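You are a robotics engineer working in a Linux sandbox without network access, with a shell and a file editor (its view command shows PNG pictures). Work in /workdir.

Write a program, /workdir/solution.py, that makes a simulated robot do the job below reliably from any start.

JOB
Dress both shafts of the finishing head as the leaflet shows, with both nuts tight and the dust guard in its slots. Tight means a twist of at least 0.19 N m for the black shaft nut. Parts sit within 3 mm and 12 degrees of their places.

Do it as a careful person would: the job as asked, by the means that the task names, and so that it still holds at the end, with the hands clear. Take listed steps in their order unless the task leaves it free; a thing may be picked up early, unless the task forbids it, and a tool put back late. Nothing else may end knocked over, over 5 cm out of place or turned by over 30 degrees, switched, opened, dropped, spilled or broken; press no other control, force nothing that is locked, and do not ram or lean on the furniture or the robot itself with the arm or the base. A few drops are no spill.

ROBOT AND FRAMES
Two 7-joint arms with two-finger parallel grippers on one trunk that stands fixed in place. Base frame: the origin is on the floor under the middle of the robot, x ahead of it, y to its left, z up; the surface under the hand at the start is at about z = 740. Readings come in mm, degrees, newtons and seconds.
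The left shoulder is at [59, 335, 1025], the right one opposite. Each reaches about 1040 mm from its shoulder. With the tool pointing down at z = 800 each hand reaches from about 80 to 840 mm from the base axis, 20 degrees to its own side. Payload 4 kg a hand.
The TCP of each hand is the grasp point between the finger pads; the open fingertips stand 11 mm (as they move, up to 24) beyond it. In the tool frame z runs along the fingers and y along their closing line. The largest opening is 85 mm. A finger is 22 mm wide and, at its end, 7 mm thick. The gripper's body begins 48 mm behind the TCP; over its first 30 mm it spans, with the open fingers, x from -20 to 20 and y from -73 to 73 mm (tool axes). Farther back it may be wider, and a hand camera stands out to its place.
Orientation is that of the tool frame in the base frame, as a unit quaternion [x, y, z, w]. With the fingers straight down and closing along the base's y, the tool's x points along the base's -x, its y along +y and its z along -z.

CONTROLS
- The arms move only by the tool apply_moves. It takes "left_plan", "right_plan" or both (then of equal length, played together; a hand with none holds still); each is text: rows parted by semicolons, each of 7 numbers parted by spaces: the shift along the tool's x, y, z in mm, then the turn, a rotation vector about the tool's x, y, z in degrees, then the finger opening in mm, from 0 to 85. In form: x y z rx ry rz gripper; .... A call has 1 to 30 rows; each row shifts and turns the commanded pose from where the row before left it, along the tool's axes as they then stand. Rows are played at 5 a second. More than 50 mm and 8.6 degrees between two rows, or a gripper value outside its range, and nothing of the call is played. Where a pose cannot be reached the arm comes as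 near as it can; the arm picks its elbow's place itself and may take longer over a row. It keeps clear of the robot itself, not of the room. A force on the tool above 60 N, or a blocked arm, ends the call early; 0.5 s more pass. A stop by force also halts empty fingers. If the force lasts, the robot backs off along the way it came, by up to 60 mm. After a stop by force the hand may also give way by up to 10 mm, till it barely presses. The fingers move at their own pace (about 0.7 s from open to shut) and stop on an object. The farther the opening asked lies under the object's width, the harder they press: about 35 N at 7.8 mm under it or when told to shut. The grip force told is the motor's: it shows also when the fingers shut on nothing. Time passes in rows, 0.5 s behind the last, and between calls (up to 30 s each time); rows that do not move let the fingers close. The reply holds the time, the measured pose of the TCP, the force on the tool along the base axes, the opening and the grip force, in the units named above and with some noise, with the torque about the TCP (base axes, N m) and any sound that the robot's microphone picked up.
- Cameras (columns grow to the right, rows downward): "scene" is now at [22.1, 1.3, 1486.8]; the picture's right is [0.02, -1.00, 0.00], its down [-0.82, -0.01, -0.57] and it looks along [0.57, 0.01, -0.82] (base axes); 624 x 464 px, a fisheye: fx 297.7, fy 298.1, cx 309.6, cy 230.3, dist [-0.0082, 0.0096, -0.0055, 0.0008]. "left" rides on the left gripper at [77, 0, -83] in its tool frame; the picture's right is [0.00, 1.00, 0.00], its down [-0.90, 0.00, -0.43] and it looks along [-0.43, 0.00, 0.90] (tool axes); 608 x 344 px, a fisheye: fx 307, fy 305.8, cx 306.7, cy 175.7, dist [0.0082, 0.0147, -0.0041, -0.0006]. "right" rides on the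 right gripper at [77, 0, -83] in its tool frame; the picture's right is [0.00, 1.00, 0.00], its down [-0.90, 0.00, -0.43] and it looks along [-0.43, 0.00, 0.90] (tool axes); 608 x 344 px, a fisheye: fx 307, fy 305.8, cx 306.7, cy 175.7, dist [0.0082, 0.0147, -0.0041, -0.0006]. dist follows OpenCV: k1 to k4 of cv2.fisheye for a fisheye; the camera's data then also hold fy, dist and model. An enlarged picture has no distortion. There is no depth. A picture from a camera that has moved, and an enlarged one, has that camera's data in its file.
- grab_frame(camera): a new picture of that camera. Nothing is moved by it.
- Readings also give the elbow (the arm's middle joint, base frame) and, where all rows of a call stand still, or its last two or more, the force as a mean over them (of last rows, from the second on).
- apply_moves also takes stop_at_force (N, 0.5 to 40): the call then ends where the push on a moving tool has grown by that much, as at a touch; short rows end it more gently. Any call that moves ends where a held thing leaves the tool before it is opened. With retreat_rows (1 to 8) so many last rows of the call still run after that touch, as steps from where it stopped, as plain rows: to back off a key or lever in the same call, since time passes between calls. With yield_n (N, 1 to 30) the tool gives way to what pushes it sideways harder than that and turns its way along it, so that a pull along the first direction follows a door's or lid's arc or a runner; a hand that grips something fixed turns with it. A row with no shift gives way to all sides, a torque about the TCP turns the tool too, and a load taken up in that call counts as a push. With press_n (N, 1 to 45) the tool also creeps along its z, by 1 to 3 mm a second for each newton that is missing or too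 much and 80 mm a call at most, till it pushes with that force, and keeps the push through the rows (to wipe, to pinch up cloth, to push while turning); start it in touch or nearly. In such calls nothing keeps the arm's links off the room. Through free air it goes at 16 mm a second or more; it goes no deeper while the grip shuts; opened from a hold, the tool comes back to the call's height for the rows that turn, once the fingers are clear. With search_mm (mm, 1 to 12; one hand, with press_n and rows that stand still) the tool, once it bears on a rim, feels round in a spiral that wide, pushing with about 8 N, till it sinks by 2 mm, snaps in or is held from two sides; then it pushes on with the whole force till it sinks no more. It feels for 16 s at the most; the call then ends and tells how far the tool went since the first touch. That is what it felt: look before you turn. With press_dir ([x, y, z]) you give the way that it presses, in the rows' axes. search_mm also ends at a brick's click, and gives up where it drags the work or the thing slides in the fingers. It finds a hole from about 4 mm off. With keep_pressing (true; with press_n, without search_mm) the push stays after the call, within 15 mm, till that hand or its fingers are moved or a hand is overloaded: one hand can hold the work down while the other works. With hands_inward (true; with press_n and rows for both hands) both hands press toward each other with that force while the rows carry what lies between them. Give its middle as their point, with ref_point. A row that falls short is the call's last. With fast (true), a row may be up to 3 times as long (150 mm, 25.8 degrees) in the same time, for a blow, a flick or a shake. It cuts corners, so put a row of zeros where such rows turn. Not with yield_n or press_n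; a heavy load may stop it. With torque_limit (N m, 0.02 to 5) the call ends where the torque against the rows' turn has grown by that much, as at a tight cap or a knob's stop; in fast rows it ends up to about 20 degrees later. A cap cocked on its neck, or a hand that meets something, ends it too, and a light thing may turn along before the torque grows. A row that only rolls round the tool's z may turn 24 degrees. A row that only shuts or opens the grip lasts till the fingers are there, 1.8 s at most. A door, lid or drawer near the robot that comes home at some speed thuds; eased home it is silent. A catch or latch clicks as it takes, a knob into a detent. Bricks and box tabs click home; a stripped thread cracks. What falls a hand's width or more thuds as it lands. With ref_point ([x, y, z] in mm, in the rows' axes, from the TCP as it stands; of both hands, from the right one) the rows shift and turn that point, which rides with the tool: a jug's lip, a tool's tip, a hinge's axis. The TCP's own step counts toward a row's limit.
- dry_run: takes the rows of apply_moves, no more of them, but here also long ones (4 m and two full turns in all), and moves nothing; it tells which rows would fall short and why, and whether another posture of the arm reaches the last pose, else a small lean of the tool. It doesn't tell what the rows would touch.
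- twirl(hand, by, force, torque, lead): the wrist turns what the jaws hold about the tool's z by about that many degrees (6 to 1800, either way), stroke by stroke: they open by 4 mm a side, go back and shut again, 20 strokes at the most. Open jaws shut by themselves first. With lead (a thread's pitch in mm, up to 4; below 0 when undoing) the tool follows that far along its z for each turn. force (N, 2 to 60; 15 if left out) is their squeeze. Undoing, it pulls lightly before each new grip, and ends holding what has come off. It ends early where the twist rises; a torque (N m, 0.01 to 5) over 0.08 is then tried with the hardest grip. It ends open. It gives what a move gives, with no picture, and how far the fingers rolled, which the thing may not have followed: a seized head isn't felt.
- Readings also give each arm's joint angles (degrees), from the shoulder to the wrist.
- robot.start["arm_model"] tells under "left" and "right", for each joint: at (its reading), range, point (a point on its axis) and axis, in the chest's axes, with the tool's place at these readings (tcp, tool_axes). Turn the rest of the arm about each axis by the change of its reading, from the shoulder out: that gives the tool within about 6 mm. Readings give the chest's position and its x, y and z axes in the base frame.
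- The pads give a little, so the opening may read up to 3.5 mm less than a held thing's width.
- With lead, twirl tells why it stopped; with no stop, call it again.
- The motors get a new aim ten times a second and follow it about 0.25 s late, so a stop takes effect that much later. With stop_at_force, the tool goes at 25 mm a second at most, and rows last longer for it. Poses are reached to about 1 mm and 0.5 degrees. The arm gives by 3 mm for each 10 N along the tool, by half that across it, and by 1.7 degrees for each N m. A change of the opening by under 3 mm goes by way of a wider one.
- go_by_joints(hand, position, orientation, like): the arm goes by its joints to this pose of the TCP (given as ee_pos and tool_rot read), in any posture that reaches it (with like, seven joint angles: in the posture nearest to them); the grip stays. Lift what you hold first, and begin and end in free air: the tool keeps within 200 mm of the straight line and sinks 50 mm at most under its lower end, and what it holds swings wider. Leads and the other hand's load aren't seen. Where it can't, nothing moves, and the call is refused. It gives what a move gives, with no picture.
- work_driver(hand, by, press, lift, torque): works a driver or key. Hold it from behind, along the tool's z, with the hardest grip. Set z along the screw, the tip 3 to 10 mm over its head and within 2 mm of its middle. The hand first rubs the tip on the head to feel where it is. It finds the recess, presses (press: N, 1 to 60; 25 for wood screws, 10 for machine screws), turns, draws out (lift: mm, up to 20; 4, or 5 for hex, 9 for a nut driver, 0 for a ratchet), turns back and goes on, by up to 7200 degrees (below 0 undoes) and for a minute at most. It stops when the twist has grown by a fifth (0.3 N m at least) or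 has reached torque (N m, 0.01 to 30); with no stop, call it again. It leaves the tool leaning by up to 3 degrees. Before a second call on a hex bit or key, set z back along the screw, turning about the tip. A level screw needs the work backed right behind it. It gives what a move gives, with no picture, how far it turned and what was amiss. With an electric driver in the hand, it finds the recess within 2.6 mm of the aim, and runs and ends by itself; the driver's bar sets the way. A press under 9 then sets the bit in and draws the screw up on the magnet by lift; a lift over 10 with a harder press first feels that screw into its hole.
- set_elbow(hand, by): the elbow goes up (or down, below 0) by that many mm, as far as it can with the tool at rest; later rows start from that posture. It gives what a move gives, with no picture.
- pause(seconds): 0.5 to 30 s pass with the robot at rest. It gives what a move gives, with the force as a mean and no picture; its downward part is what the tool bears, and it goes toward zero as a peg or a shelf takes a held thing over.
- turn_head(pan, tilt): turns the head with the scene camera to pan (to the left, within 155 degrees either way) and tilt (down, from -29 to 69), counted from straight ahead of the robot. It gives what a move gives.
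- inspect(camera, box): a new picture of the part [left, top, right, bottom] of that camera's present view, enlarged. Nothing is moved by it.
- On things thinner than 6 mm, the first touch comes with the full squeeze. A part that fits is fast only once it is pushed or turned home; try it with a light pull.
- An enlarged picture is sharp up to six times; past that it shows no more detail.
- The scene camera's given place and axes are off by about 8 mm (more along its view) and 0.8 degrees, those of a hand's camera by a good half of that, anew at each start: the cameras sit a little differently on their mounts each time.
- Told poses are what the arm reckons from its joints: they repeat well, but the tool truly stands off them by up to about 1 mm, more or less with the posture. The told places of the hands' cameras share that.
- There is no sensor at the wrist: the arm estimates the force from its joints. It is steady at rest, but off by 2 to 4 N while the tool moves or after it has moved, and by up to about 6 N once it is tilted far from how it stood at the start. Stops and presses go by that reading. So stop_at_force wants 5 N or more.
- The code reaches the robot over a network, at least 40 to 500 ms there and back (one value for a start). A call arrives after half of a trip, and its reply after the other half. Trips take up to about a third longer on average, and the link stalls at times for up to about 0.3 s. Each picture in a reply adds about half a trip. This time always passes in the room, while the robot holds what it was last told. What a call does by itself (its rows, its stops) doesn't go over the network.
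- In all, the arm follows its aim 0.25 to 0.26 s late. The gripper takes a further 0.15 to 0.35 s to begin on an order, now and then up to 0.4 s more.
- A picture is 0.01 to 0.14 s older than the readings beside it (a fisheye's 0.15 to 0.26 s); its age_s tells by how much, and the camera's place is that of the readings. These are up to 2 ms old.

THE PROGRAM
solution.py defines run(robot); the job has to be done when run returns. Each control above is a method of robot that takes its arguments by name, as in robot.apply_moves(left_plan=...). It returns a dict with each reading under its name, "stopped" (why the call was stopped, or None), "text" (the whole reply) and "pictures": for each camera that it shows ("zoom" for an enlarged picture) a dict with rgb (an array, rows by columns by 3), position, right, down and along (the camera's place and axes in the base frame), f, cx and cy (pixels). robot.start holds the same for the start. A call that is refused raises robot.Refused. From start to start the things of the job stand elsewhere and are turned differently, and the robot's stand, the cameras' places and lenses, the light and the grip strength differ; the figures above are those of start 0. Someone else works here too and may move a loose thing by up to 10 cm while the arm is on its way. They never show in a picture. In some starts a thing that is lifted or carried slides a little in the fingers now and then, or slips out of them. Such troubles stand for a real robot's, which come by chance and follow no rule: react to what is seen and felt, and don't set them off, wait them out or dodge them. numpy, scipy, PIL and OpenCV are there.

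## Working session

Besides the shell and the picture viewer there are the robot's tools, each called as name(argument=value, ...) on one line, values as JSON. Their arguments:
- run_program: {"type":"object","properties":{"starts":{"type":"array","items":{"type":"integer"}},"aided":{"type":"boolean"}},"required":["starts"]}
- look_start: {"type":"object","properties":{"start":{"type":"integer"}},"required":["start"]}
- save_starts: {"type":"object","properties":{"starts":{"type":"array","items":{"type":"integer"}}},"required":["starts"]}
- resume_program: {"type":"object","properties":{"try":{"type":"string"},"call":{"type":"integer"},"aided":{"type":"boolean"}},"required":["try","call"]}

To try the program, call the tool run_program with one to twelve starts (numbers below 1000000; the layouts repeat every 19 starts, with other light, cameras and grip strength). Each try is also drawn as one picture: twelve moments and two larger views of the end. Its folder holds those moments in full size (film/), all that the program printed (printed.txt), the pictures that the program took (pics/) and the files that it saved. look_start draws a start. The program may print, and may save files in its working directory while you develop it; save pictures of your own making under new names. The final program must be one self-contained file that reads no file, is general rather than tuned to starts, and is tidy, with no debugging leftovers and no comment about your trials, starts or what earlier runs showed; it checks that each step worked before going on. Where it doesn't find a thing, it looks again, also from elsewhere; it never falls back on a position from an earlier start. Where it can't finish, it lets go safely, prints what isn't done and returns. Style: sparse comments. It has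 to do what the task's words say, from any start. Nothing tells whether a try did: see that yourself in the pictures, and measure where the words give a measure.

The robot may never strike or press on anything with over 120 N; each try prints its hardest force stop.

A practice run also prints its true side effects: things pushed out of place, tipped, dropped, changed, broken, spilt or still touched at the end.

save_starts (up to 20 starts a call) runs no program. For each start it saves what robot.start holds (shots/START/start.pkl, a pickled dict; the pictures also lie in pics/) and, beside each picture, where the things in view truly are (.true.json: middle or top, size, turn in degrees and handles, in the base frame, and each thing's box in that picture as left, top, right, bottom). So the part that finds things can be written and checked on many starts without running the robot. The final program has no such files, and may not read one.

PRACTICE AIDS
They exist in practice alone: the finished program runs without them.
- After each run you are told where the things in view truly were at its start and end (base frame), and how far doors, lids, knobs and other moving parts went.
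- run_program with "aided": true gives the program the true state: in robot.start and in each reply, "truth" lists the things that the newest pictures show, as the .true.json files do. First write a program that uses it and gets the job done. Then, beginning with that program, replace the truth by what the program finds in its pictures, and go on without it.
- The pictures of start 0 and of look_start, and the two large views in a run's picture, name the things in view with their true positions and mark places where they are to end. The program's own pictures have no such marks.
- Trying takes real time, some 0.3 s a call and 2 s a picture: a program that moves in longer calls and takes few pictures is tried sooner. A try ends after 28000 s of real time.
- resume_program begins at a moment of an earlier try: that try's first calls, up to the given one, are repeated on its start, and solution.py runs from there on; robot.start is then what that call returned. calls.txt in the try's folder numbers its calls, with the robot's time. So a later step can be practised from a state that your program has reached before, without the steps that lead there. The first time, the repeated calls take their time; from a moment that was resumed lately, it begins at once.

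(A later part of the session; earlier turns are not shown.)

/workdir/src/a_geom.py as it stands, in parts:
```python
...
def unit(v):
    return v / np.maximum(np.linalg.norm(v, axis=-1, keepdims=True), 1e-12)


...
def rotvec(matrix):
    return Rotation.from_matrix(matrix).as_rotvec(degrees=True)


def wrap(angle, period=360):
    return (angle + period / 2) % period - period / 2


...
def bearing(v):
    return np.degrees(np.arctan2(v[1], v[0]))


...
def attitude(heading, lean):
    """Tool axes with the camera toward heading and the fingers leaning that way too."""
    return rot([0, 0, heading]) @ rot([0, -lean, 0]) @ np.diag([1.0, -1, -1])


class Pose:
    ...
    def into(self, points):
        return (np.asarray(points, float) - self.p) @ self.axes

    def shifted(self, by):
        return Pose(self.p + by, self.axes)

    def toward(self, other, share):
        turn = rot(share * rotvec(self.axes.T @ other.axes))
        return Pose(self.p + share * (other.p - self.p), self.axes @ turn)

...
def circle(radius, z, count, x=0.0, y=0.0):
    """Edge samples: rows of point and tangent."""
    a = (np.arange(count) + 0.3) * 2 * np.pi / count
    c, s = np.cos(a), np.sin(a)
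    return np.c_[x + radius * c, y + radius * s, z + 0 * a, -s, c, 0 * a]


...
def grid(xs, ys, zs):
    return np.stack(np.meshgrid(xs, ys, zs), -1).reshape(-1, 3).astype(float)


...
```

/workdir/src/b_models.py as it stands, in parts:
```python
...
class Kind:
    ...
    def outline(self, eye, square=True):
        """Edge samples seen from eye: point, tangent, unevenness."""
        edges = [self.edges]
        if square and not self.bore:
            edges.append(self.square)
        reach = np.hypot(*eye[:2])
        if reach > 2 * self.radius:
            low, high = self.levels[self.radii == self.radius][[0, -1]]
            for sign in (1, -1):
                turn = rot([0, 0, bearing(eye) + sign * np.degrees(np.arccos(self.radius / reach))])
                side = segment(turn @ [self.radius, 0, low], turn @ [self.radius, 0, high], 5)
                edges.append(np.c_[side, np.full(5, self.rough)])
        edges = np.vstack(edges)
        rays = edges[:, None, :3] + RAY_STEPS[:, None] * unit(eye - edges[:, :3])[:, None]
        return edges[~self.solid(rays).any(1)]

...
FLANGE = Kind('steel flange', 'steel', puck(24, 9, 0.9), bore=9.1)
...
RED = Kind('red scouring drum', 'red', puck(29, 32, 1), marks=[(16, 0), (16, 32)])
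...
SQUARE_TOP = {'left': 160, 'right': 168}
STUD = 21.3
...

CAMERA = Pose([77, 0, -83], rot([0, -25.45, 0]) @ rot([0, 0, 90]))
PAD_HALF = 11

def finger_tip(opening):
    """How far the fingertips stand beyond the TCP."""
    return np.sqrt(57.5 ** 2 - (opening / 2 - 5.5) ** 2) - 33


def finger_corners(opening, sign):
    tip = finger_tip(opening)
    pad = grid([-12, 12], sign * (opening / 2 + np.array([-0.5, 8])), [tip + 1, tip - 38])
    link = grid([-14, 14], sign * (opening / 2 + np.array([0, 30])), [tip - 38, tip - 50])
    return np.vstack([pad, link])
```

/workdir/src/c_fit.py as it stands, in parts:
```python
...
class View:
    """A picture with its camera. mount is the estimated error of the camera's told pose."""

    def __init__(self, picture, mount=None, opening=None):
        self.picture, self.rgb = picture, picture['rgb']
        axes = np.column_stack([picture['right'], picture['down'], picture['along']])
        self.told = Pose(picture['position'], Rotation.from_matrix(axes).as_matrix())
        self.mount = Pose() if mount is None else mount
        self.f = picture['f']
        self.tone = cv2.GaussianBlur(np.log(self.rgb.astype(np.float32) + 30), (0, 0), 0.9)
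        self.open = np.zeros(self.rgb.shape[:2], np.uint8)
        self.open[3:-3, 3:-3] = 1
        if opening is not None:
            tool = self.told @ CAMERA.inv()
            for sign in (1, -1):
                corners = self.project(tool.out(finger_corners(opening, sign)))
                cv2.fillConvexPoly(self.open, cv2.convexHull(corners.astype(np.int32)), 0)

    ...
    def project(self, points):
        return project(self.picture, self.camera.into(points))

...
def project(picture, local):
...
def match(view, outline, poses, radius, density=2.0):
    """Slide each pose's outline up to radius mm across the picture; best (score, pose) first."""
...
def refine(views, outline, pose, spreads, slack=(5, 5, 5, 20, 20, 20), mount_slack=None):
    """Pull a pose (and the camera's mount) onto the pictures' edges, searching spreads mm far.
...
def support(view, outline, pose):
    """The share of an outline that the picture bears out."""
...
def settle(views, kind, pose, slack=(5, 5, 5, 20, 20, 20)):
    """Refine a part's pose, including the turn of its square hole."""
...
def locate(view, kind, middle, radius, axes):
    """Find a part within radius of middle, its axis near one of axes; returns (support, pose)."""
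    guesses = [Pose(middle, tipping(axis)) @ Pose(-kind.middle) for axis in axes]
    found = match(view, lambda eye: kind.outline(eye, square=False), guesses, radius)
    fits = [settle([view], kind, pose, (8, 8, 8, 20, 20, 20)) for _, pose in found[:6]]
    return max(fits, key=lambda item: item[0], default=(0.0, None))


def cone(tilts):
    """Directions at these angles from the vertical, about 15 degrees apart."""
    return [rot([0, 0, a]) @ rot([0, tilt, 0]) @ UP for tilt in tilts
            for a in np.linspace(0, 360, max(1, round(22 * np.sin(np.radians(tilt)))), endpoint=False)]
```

View /tmp/a.png

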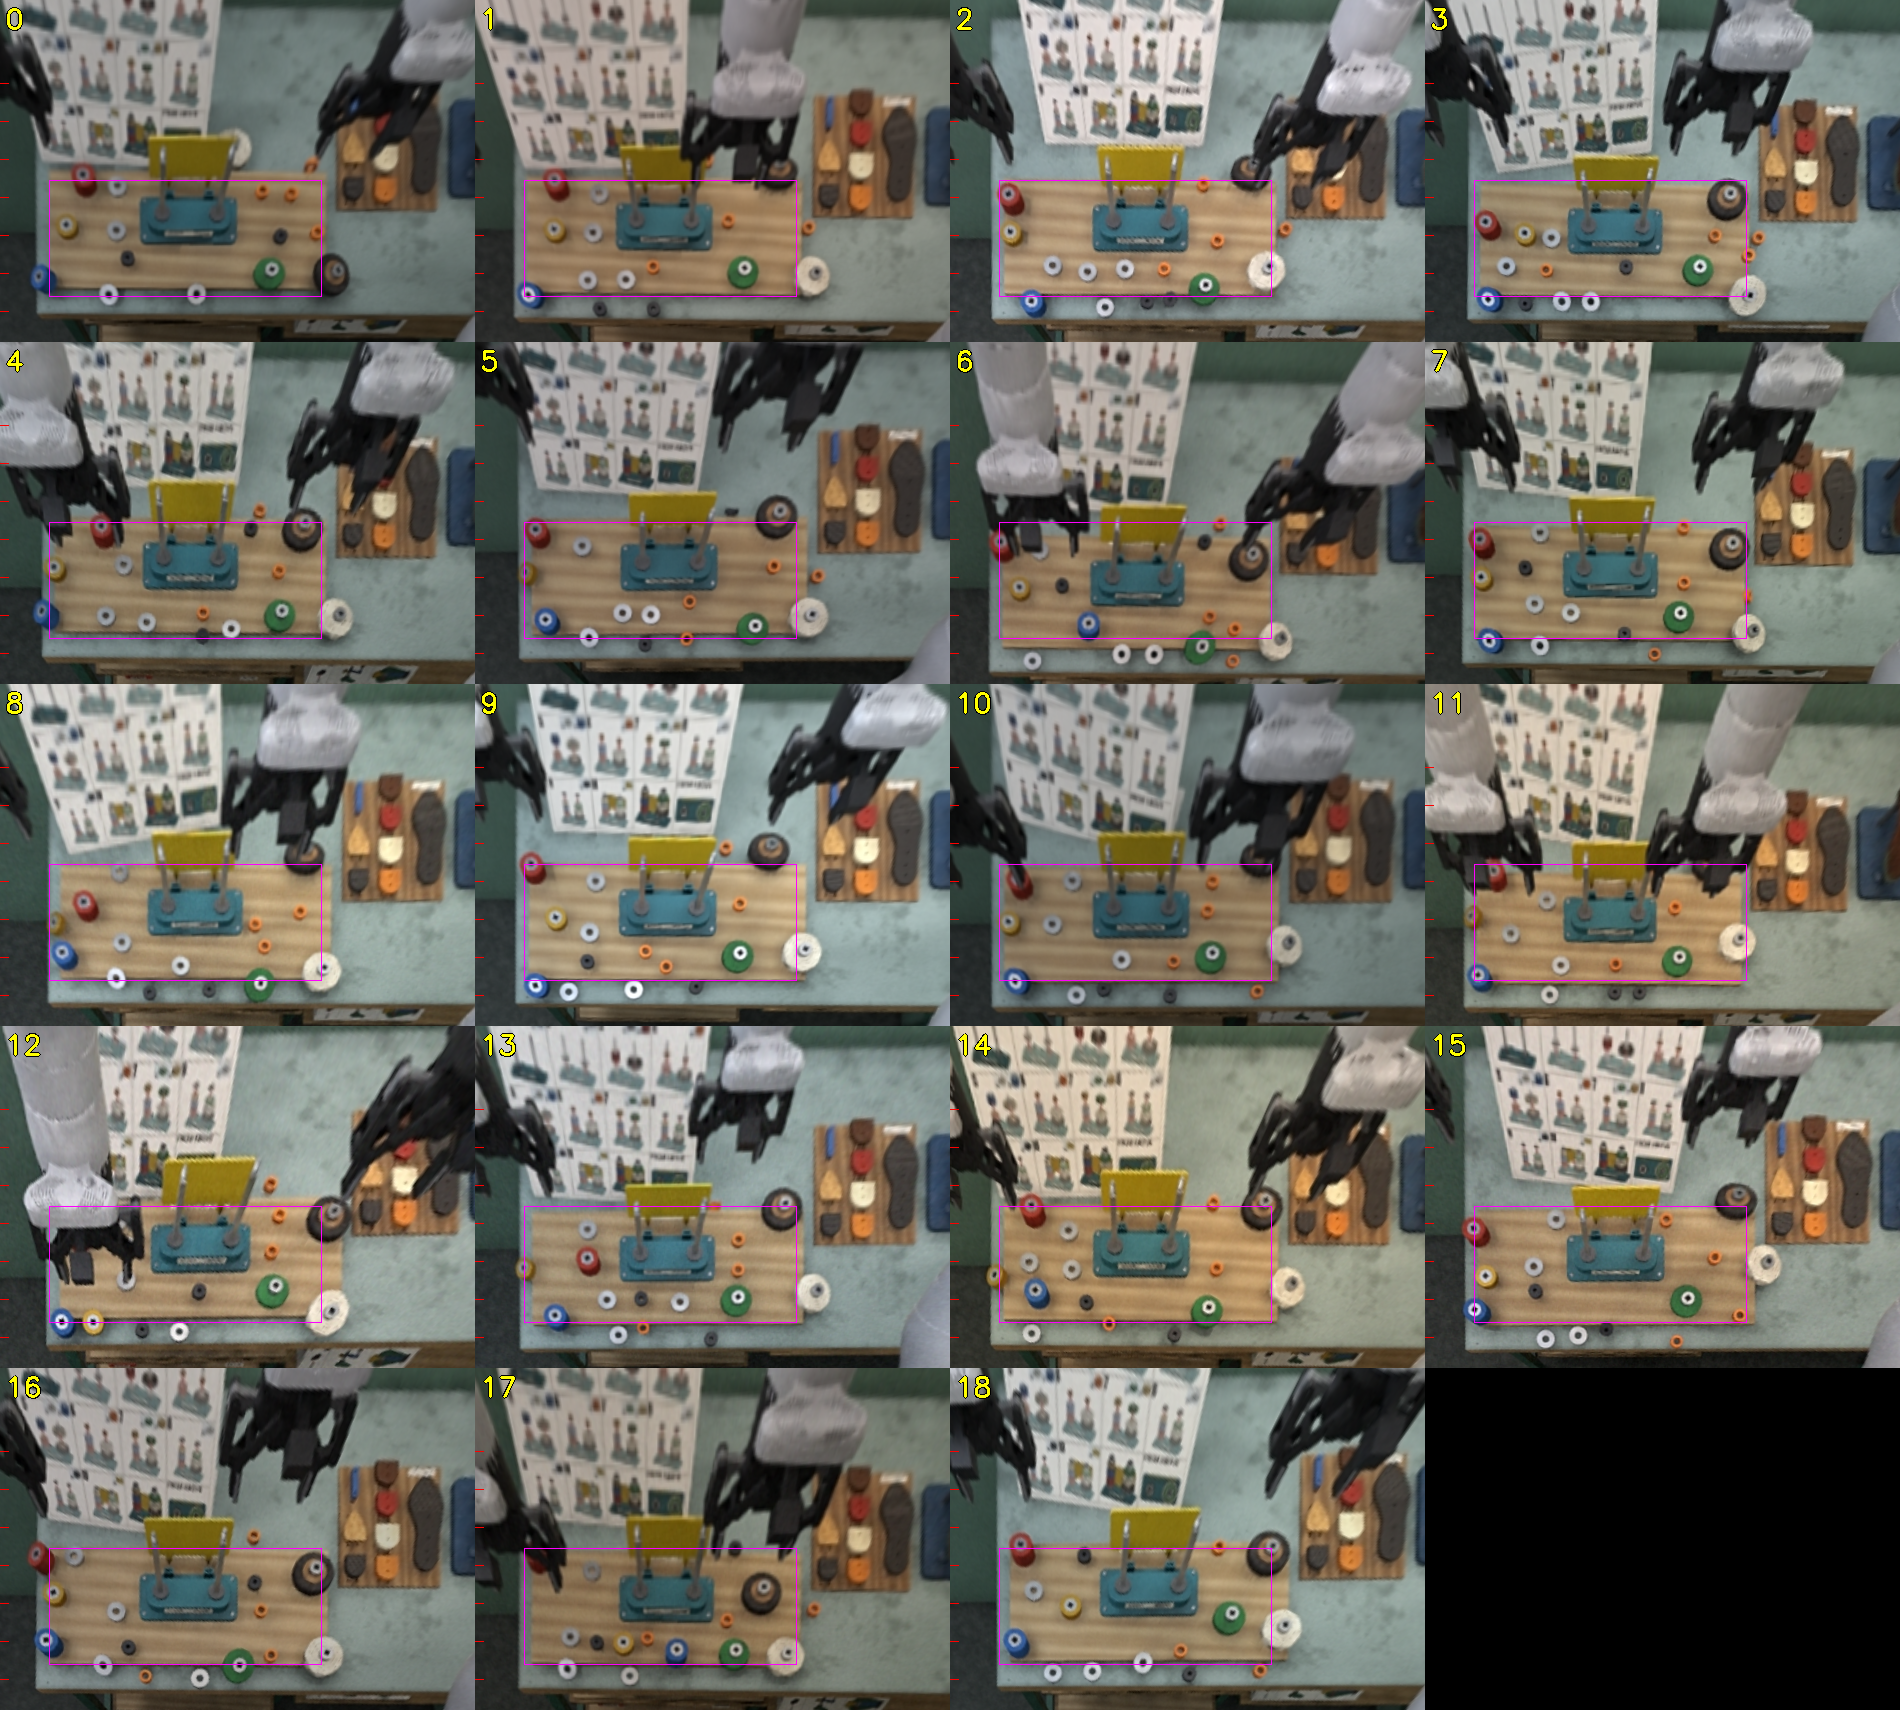

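```bash
cd /workdir/src; python3 - <<'E'
s=open('c_fit.py').read()
s=s.replace('''    """A picture with its camera. mount is the estimated error of the camera's told pose."""

    def __init__(self, picture, mount=None, opening=None):
        self.picture, self.rgb = picture, picture['rgb']
        axes = np.column_stack([picture['right'], picture['down'], picture['along']])
        self.told = Pose(picture['position'], Rotation.from_matrix(axes).as_matrix())
        self.mount = Pose() if mount is None else mount
''','''    """A picture with its camera, placed in frame. mount is the error of the camera's told pose."""

    def __init__(self, picture, frame, mount=None, opening=None):
        self.picture, self.rgb = picture, picture['rgb']
        axes = np.column_stack([picture['right'], picture['down'], picture['along']])
        self.told = frame.inv() @ Pose(picture['position'], Rotation.from_matrix(axes).as_matrix())
        self.mount = Pose() if mount is None else mount
''')
s=s.replace('''            tool = self.told @ CAMERA.inv()
            for sign in (1, -1):
                corners = self.project(tool.out(finger_corners(opening, sign)))
''','''            for sign in (1, -1):
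                corners = self.project(self.tool.out(finger_corners(opening, sign)))
''')
s=s.replace('''        self.f = picture['f']
''','''        self.tool = self.told @ lens.inv() if lens else None
        self.f = picture['f']
''').replace("mount=None, opening=None):","mount=None, lens=None, opening=None):")
open('c_fit.py','w').write(s)
s=open('b_models.py').read()
s=s.replace("CAMERA = Pose([77, 0, -83], rot([0, -25.45, 0]) @ rot([0, 0, 90]))\n","")
s+='''

def box_points(xs, ys, zs, spacing):
    """Rows of point and radius over the faces of a box."""
    points = grid(*[np.linspace(a, b, 2 + int(abs(b - a) / spacing - 1e-6)) for a, b in (xs, ys, zs)])
    faces = ((points == points.min(0)) | (points == points.max(0))).any(1)
    return np.c_[points[faces], np.zeros(faces.sum())]


def finger_points(opening):
    tip, y = finger_tip(opening), opening / 2
    one = np.vstack([box_points((-PAD_HALF, PAD_HALF), (y, y + 7.5), (tip - 7, tip), 7.5),
                     box_points((-PAD_HALF, PAD_HALF), (y, y + 13), (tip - 38, tip - 8), 10)])
    return np.vstack([one, one * [1, -1, 1, 1]])


def body_points(opening):
    tip, y = finger_tip(opening), opening / 2
    knuckles = np.array([(0, y + 14, tip - 48, 16), (0, y / 2 + 37, -52, 15), (0, y / 2 + 20, -50, 20),
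                         (0, y / 4 + 48, -76, 15)])
    palm = box_points((-20, 20), (-36, 36), (-100, -49), 11)
    camera = box_points((-12, 12), (-12, 12), (-12, 12), 9)
    camera[:, :3] = Pose([82, 0, -94], rot([0, -25, 0])).out(camera[:, :3])
    rest = [(0, 0, -z, 40) for z in range(130, 250, 28)] + [(0, 0, -270, 50), (0, 0, -310, 55)]
    rest += [(36 * np.cos(a), 36 * np.sin(a), -103, 3) for a in np.arange(14) * np.pi / 7]
    rest += [(-40, 0, -94, 19), (-40, 0, -108, 19), (45, 0, -116, 7), (58, 0, -109, 7)]
    rest += [(56, side, -148, 19) for side in (-30, 0, 30)]
    return np.vstack([knuckles, knuckles * [1, -1, 1, 1], palm, camera, rest])


def load_points(kind, held):
    rims = [circle(kind.radius, z, 16)[:, :3] for z in (0, kind.grip_floor or kind.height)]
    points = held.out(np.vstack(rims + [circle(kind.radius / 2, 0, 12)[:, :3]]))
    return np.c_[points, np.zeros(len(points))]
'''
open('b_models.py','w').write(s)
E
cat > d_arm.py <<'E'


# ---------------------------------------------------------------- the robot

class Trouble(Exception):
    """A step did not work out."""


class Link:
    """The robot and its newest readings."""

    def __init__(self, robot):
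        self.robot, self.readings = robot, dict(robot.start)

    def __call__(self, control, **arguments):
        try:
            reply = getattr(self.robot, control)(**arguments)
        except self.robot.Refused as refusal:
            raise Trouble(f'{control} was refused: {refusal}') from refusal
        if 'left_ee_pos' in reply:
            self.readings = reply
        return reply


class Chain:
    """An arm's kinematics in the base frame; it takes the least joint motion, as the robot does."""

    def __init__(self, start, side):
        model = start['arm_model'][side]
        chest = Pose(start['chest position'], np.array(start['chest axes']).T)
        self.zero, self.limits = np.array(model['at']), np.array(model['range'])
        self.points, self.axes = chest.out(model['point']), unit(np.array(model['axis']) @ chest.axes.T)
        self.tool = chest @ Pose(model['tcp'], Rotation.from_matrix(np.array(model['tool_axes']).T).as_matrix())
        self.shoulder = self.points[1]

    def forward(self, joints):
        turn, shift, points, axes = np.eye(3), np.zeros(3), [], []
        for point, axis, angle in zip(self.points, self.axes, joints - self.zero):
            points.append(turn @ point + shift), axes.append(turn @ axis)
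            turn = turn @ rot(axis * angle)
            shift = points[-1] - turn @ point
        return Pose(shift, turn) @ self.tool, np.array(points), np.array(axes)

    def step(self, joints, target):
        for _ in range(8):
            tool, points, axes = self.forward(joints)
            error = np.r_[(target.p - tool.p) / 1000, cv2.Rodrigues(target.axes @ tool.axes.T)[0][:, 0]]
            if abs(error).max() < 1e-3:
                return joints
            jacobian = np.vstack([np.cross(axes, tool.p - points).T / 1000, axes.T])
            change = np.degrees(jacobian.T @ np.linalg.solve(jacobian @ jacobian.T + 1e-5 * np.eye(6), error))
            joints = joints + change * min(1, 15 / abs(change).max())
        return None

    def slack(self, joints):
        """Degrees left to the nearest joint end or to a straight elbow."""
        return np.minimum(np.minimum(joints - self.limits[:, 0], self.limits[:, 1] - joints).min(), joints[3] - 14)

    def follow(self, joints, poses):
        """The joints after passing through poses, or None where the arm cannot."""
        floor = min(4, self.slack(joints) - 1)
        for pose in poses:
            joints = self.step(joints, pose)
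            if joints is None or self.slack(joints) < floor:
                return None
        return joints

    def posture(self, target):
        """Joints for a tool pose with the elbow up, or None."""
        wrist = target.out([0, 0, -310]) - self.shoulder
        if not 280 < np.linalg.norm(wrist) < 725:
            return None
        swing = self.axes[0, 2] * bearing(wrist)
        joints = np.array([swing, 30, 0, 80, 0, 50, 0], float)
        start = self.forward(joints)[0]
        for share in np.linspace(0.125, 1, 8):
            joints = self.step(joints, start.toward(target, share))
            if joints is None:
                return None
        return joints if self.slack(joints) > 6 else None


def between(start, waypoints, shift, turn):
    """Poses along straight legs, at most shift mm and turn degrees apart."""
    poses = []
    for end in waypoints:
        far, wide = start.gap(end)
        count = int(np.ceil(max(far / shift, wide / turn, 1e-6)))
        poses += [start.toward(end, (k + 1) / count) for k in range(count)]
        start = end
    return poses


def plan_text(start, poses, opening):
    rows = []
    for pose in poses:
        step = start.inv() @ pose
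        rows.append(' '.join(f'{value:.3f}' for value in (*step.p, *rotvec(step.axes), opening)))
        start = pose
    return ';'.join(rows)


class Eye:
    """A camera; frame is where it finds the finishing head in the base frame."""

    def __init__(self, link, name):
        self.link, self.name = link, name
        self.frame, self.mount, self.lens = Pose(), Pose(), None
        self.wide = link.robot.start['pictures'][name]

    def view(self, picture):
        return View(picture, self.frame, self.mount)

    def camera(self):
        return self.view(self.wide).camera

    def look(self, points):
        """An enlarged picture that holds these points."""
        pixels = project(self.wide, self.camera().into(points))
        size = np.array(self.wide['rgb'].shape[1::-1])
        low = np.clip(pixels.min(0), 0, size - 40)
        high = np.clip(pixels.max(0), low + 40, size)
        reply = self.link('inspect', camera=self.name, box=[int(v) for v in (*low, *high)])
        return self.view(reply['pictures']['zoom'])

    def look_at(self, point, radius):
        return self.look(point + radius * np.vstack([self.camera().axes.T[:2], -self.camera().axes.T[:2]]))


class Arm(Eye):
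    """An arm with its hand camera. Its poses are in the finishing head's frame."""

    def __init__(self, link, side):
        super().__init__(link, side)
        self.sign, self.chain = SIDES[side], Chain(link.robot.start, side)
        self.lens = self.pose.inv() @ View(self.wide, self.frame).told
        self.opening = 85.0

    def reading(self, name):
        return self.link.readings[f'{self.name}_{name}']

    @property
    def pose(self):
        return self.frame.inv() @ Pose(self.reading('ee_pos'), Rotation.from_quat(self.reading('tool_rot')).as_matrix())

    @property
    def joints(self):
        return np.array(self.reading('joint angles'))

    def view(self, picture):
        return View(picture, self.frame, self.mount, self.lens, self.reading('width'))

    def camera(self):
        return self.pose @ self.lens @ self.mount

    def outward(self, point):
        """The heading from the shoulder to a point."""
        return bearing(point - self.frame.into(self.chain.shoulder))

    def posture(self, pose):
        return self.chain.posture(self.frame @ pose)

    def follow(self, joints, start, waypoints):
        return self.chain.follow(joints, [self.frame @ pose for pose in between(start, waypoints, 60, 12)])

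    def play(self, poses, **options):
        start = self.pose
        for k in range(0, len(poses), 30):
            plan = plan_text(start, poses[k:k + 30], self.opening)
            reply = self.link('apply_moves', **{f'{self.name}_plan': plan}, **options)
            if reply['stopped']:
                break
            start = poses[k:k + 30][-1]
        return reply

    def glide(self, *waypoints, speed=1.0):
        """Move along straight legs, easing in and out of each."""
        start, poses = self.pose, []
        for end in waypoints:
            far, wide = start.gap(end)
            length = max(far / 48, wide / 8.3) / speed
            count = int(np.ceil(length)) + (2 if length > 1 else 1)
            pace = np.minimum(np.minimum(np.arange(count) + 0.5, count - np.arange(count) - 0.5) / 2, 1)
            poses += [start.toward(end, share) for share in np.cumsum(pace) / pace.sum()]
            start = end
        return self.play(poses)

    def grip(self, opening):
        self.opening = float(np.clip(opening, 0, 85))
        return self.play([self.pose])
E
cat > ../dev/build.sh <<'E'
#!/bin/bash
# build.sh [extra dev files]: concatenates the sources into solution.py
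cd /workdir; cat src/[a-z]_*.py "$@" > solution.py; python3 -m py_compile solution.py && wc -l solution.py
E
chmod +x ../dev/build.sh
cat > ../dev/x1.py <<'E'


import pickle
from PIL import Image
np.set_printoptions(precision=2,suppress=True,linewidth=160)
def brief(a,r,t=''):
    print(t,'t',r['time_s'],'p',a.pose.p,'F',r[a.name+'_ft_force'],'w',r[a.name+'_width'],r[a.name+'_grip_force'],'stop',r['stopped'],[l for l in r['text'].split('\n') if not any(l.startswith(k) for k in('left_','right_','chest','head pan','time_s','left joints','right joints'))])
def err(a,t):
    p=a.pose; return np.r_[p.p-t.p,rotvec(p.axes@t.axes.T)]
def keep(v,n): pickle.dump((v.picture,v.told.p,v.told.axes,v.mount.p,v.mount.axes),open(n+'.pkl','wb'))
def run(robot):
    link=Link(robot); a=Arm(link,'left')
    g=[t for t in robot.start['truth'] if 'guard' in t['name']][0]['centre']
    a.frame=Pose([g[0]-107,g[1],754])
    s=a.pose
    sg=1 if a.joints[6]>0 else -1
    brief(a,a.glide(Pose([-100,250,300],attitude(90*sg,0)),Pose([-100,200,280],attitude(-20,30))))
    print(a.joints)
    t=Pose([-100,200,280],attitude(-20,30))
    print(err(a,t))
    for i in range(2): link('pause',seconds=0.5); print('pause',err(a,t))
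    for i in range(2): a.play([a.pose]); print('zero',err(a,t))
    for i in range(3): a.play([t]); print('corr',err(a,t))
    r=link('set_elbow',hand='left',by=150); brief(a,r); print(a.joints,err(a,t),r['left_elbow'])
    vs=[]
    for hd,lean,off in((-20,40,(0,0,330)),(-75,40,(0,40,320)),(-110,15,(-10,60,350)),(35,40,(0,40,320)),(-20,55,(-130,60,290))):
        R=attitude(hd,lean); t=Pose(np.array(off)-R@a.lens.p,R); print(a.posture(t))
        r=a.glide(t); e=err(a,t); link('pause',seconds=0.5); print(e,err(a,t),a.joints)
        vs.append(a.look(grid([-25,70],[-95,95],[30]).tolist()+grid([-12,12],[-80,80],[190]).tolist())); keep(vs[-1],'c%d'%len(vs))
    f=match(vs[0],head_outline,[Pose(axes=rot([0,0,x])) for x in(-2,0,2)],30,1.0)
    head=refine(vs,head_outline,f[0][1],(6,6,5,5,4,4,3,3,2,2,1.5,1,.7,.5,.4,.3),(20,20,10,.01,.01,5),(8,8,8,.6,.6,.6))
    print(head.p,rotvec(head.axes),vs[0].mount.p,rotvec(vs[0].mount.axes),[round(support(v,head_outline,head),2) for v in vs])
    a.frame=a.frame@head; a.mount=vs[0].mount
    for name,kind,idx,seat in(('steel flange',FLANGE,2,40),('red scouring drum',RED,0,49)):
        c=a.frame.into([t['centre'] for t in robot.start['truth'] if t['name']==name][idx])
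        w=2*kind.grip_radius; a.opening=w+14
        def grasp(part,hd,lean=40):
            R=attitude(hd,lean); zc=max(kind.grip_floor+0.8,kind.height-22)
            return part@Pose(np.array([0,0,zc])-R@[-11,0,finger_tip(w)],R)
        part=Pose(c-kind.middle); hd=-60 if kind is FLANGE else -30
        t=grasp(part,hd)
        a.glide(Pose([t.p[0],t.p[1],260],t.axes),t.shifted(60*UP)); link('pause',seconds=0.5)
        v=a.look_at(c,50); s,part=locate(v,kind,c,15,cone([0,15])); print(s,part.p,c,rotvec(part.axes)); keep(v,'p%d'%seat)
        t=grasp(Pose([part.p[0],part.p[1],0]),hd)
        a.glide(t.shifted(25*UP)); print(err(a,t))
        r=a.play(between(a.pose,[t],5,5),stop_at_force=8); brief(a,r,'down'); print(err(a,t))
        brief(a,a.grip(w-10),'grip'); print(err(a,t))
        held=a.pose.inv()@part
        brief(a,a.glide(t.shifted(50*UP)),'lift')
        tip=SQUARE_TOP['left']+STUD
        def over(z,held):
            opts=[Pose([0,68,z],rot([0,0,k]))@held.inv() for k in(0,90,180,270)]
            return min(opts,key=lambda o:abs(wrap(bearing(o.axes[:,0])+25)))
        h=over(tip+12,held)
        brief(a,a.glide(Pose([a.pose.p[0],a.pose.p[1],h.p[2]],a.pose.axes),h),'hover'); link('pause',seconds=0.5)
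        v=a.look_at(a.pose.out(held.out(kind.middle)),kind.radius+8); keep(v,'h%d'%seat)
        s,part=settle([v],kind,v.tool@held); h2=v.tool.inv()@part; print('in hand',s,h2.p-held.p,rotvec(h2.axes@held.axes.T)); held=h2
        h=over(tip+4,held); a.glide(h); print(err(a,h)); a.play([h]); print(err(a,h))
        z=tip+4
        low=tip-122 if kind is FLANGE else max(seat+0.5,tip-130)
        for z in(tip-10,tip-20,tip-30,tip-60,low):
            t=over(z,held); r=a.play(between(a.pose,[t],5,5),stop_at_force=12); brief(a,r,'in %d'%z); print(err(a,t))
            if r['stopped']: break
        brief(a,a.grip(w+12),'release')
        brief(a,a.glide(h.shifted(10*UP),h.shifted(10*UP-60*unit(h.axes[:,0]*[1,1,0]))),'out'); link('pause',seconds=0.5)
        v=a.look_at(np.array([0,68,seat+10]),50); keep(v,'v%d'%seat)
        s,part=settle([v],kind,Pose([0,68,seat])); print('seat',s,part.p,rotvec(part.axes))
E
../dev/build.sh dev/x1.py
```

```text
722 solution.py
```

run_program(starts=[3], aided=true)

```text
start 3: the program crashed; ended at 7 s after 6 calls; force stops 0; side effects: none; picture: runs/008_start3/film.png
truly, at the start (base frame, mm): steel flange middle [339.0, 34.0, 753.0], turned 121.0 degrees; red scouring drum middle [527.0, 301.0, 770.0], turned 55.0 degrees; orange spacer middle [417.0, 151.0, 760.0], turned 71.0 degrees; blue scouring drum middle [336.0, 296.0, 764.0], turned -49.0 degrees; orange spacer middle [512.0, -295.0, 760.0], turned 21.0 degrees; brass edge burnisher middle [509.0, 206.0, 763.0], turned -97.0 degrees; steel flange middle [339.0, 111.0, 753.0], turned -156.0 degrees; steel flange middle [503.0, 138.0, 758.0], turned -178.0 degrees; black bristle wheel middle [606.0, -326.0, 770.0], turned 1.0 degrees;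 orange spacer middle [460.0, -384.0, 760.0], turned 109.0 degrees; white cloth mop middle [350.0, -379.0, 768.0], turned -10.0 degrees; orange spacer middle [517.0, -418.0, 746.0], turned 110.0 degrees; green felt wheel middle [419.0, -249.0, 768.0], turned 136.0 degrees; steel flange middle [427.0, 256.0, 758.0], turned -121.0 degrees; yellow dust guard middle [622.0, -30.0, 806.0], turned -90.0 degrees; black shaft nut middle [332.0, 209.0, 748.0], turned 49.0 degrees
truly, at the end (base frame, mm): steel flange middle [339.0, 34.0, 753.0], turned 121.0 degrees; red scouring drum middle [527.0, 301.0, 770.0], turned 55.0 degrees; orange spacer middle [417.0, 151.0, 760.0], turned 71.0 degrees; blue scouring drum middle [336.0, 296.0, 764.0], turned -49.0 degrees; orange spacer middle [512.0, -295.0, 760.0], turned 21.0 degrees; brass edge burnisher middle [509.0, 206.0, 763.0], turned -97.0 degrees; steel flange middle [339.0, 111.0, 753.0], turned -156.0 degrees; steel flange middle [503.0, 138.0, 758.0], turned -178.0 degrees; black bristle wheel middle [606.0, -326.0, 770.0], turned 1.0 degrees; orange spacer middle [460.0, -384.0, 760.0], turned 109.0 degrees; white cloth mop middle [350.0, -379.0, 768.0], turned -10.0 degrees; orange spacer middle [517.0, -418.0, 746.0], turned 110.0 degrees; green felt wheel middle [419.0, -249.0, 768.0], turned 136.0 degrees; steel flange middle [427.0, 256.0, 758.0], turned -121.0 degrees; yellow dust guard middle [622.0, -30.0, 806.0], turned -90.0 degrees; black shaft nut middle [332.0, 209.0, 748.0], turned 49.0 degrees
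 t 3.6 p [-101.   245.8  301.8] F [0.6, 0.8, 0.6] w 85.3 0.1 stop None ['left hand out of reach, approached as far as the arm can: row 12 (row 12: joint 6, 7 at its end (1 is at the shoulder); short by 4.0 mm and 6.0 degrees)']
[ -23.4   63.8 -123.3   93.7   58.2  117.3  175.1]
[ -1.    45.8   21.8  -23.36  27.91 115.43]
pause [ -1.2   45.6   21.8  -23.09  27.74 115.42]
pause [ -1.2   45.6   21.8  -23.09  27.74 115.42]
zero [ -1.2   45.6   21.8  -23.09  27.74 115.42]
zero [ -1.2   45.6   21.8  -23.09  27.74 115.42]
Traceback (most recent call last):
  File "solution.py", line 482, in __call__
    reply = getattr(self.robot, control)(**arguments)
Refused: row 1 steps farther than a row can; nothing moved

The above exception was the direct cause of the following exception:

Traceback (most recent call last):
  File "solution.py", line 678, in run
    for i in range(3): a.play([t]); print('corr',err(a,t))
                       ~~~~~~^^^^^
  File "solution.py", line 635, in play
    reply = self.link('apply_moves', **{f'{self.name}_plan': plan}, **options)
  File "solution.py", line 484, in __call__
    raise Trouble(f'{control} was refused: {refusal}') from refusal
<run_path>.Trouble: apply_moves was refused: row 1 steps farther than a row can; nothing moved
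```

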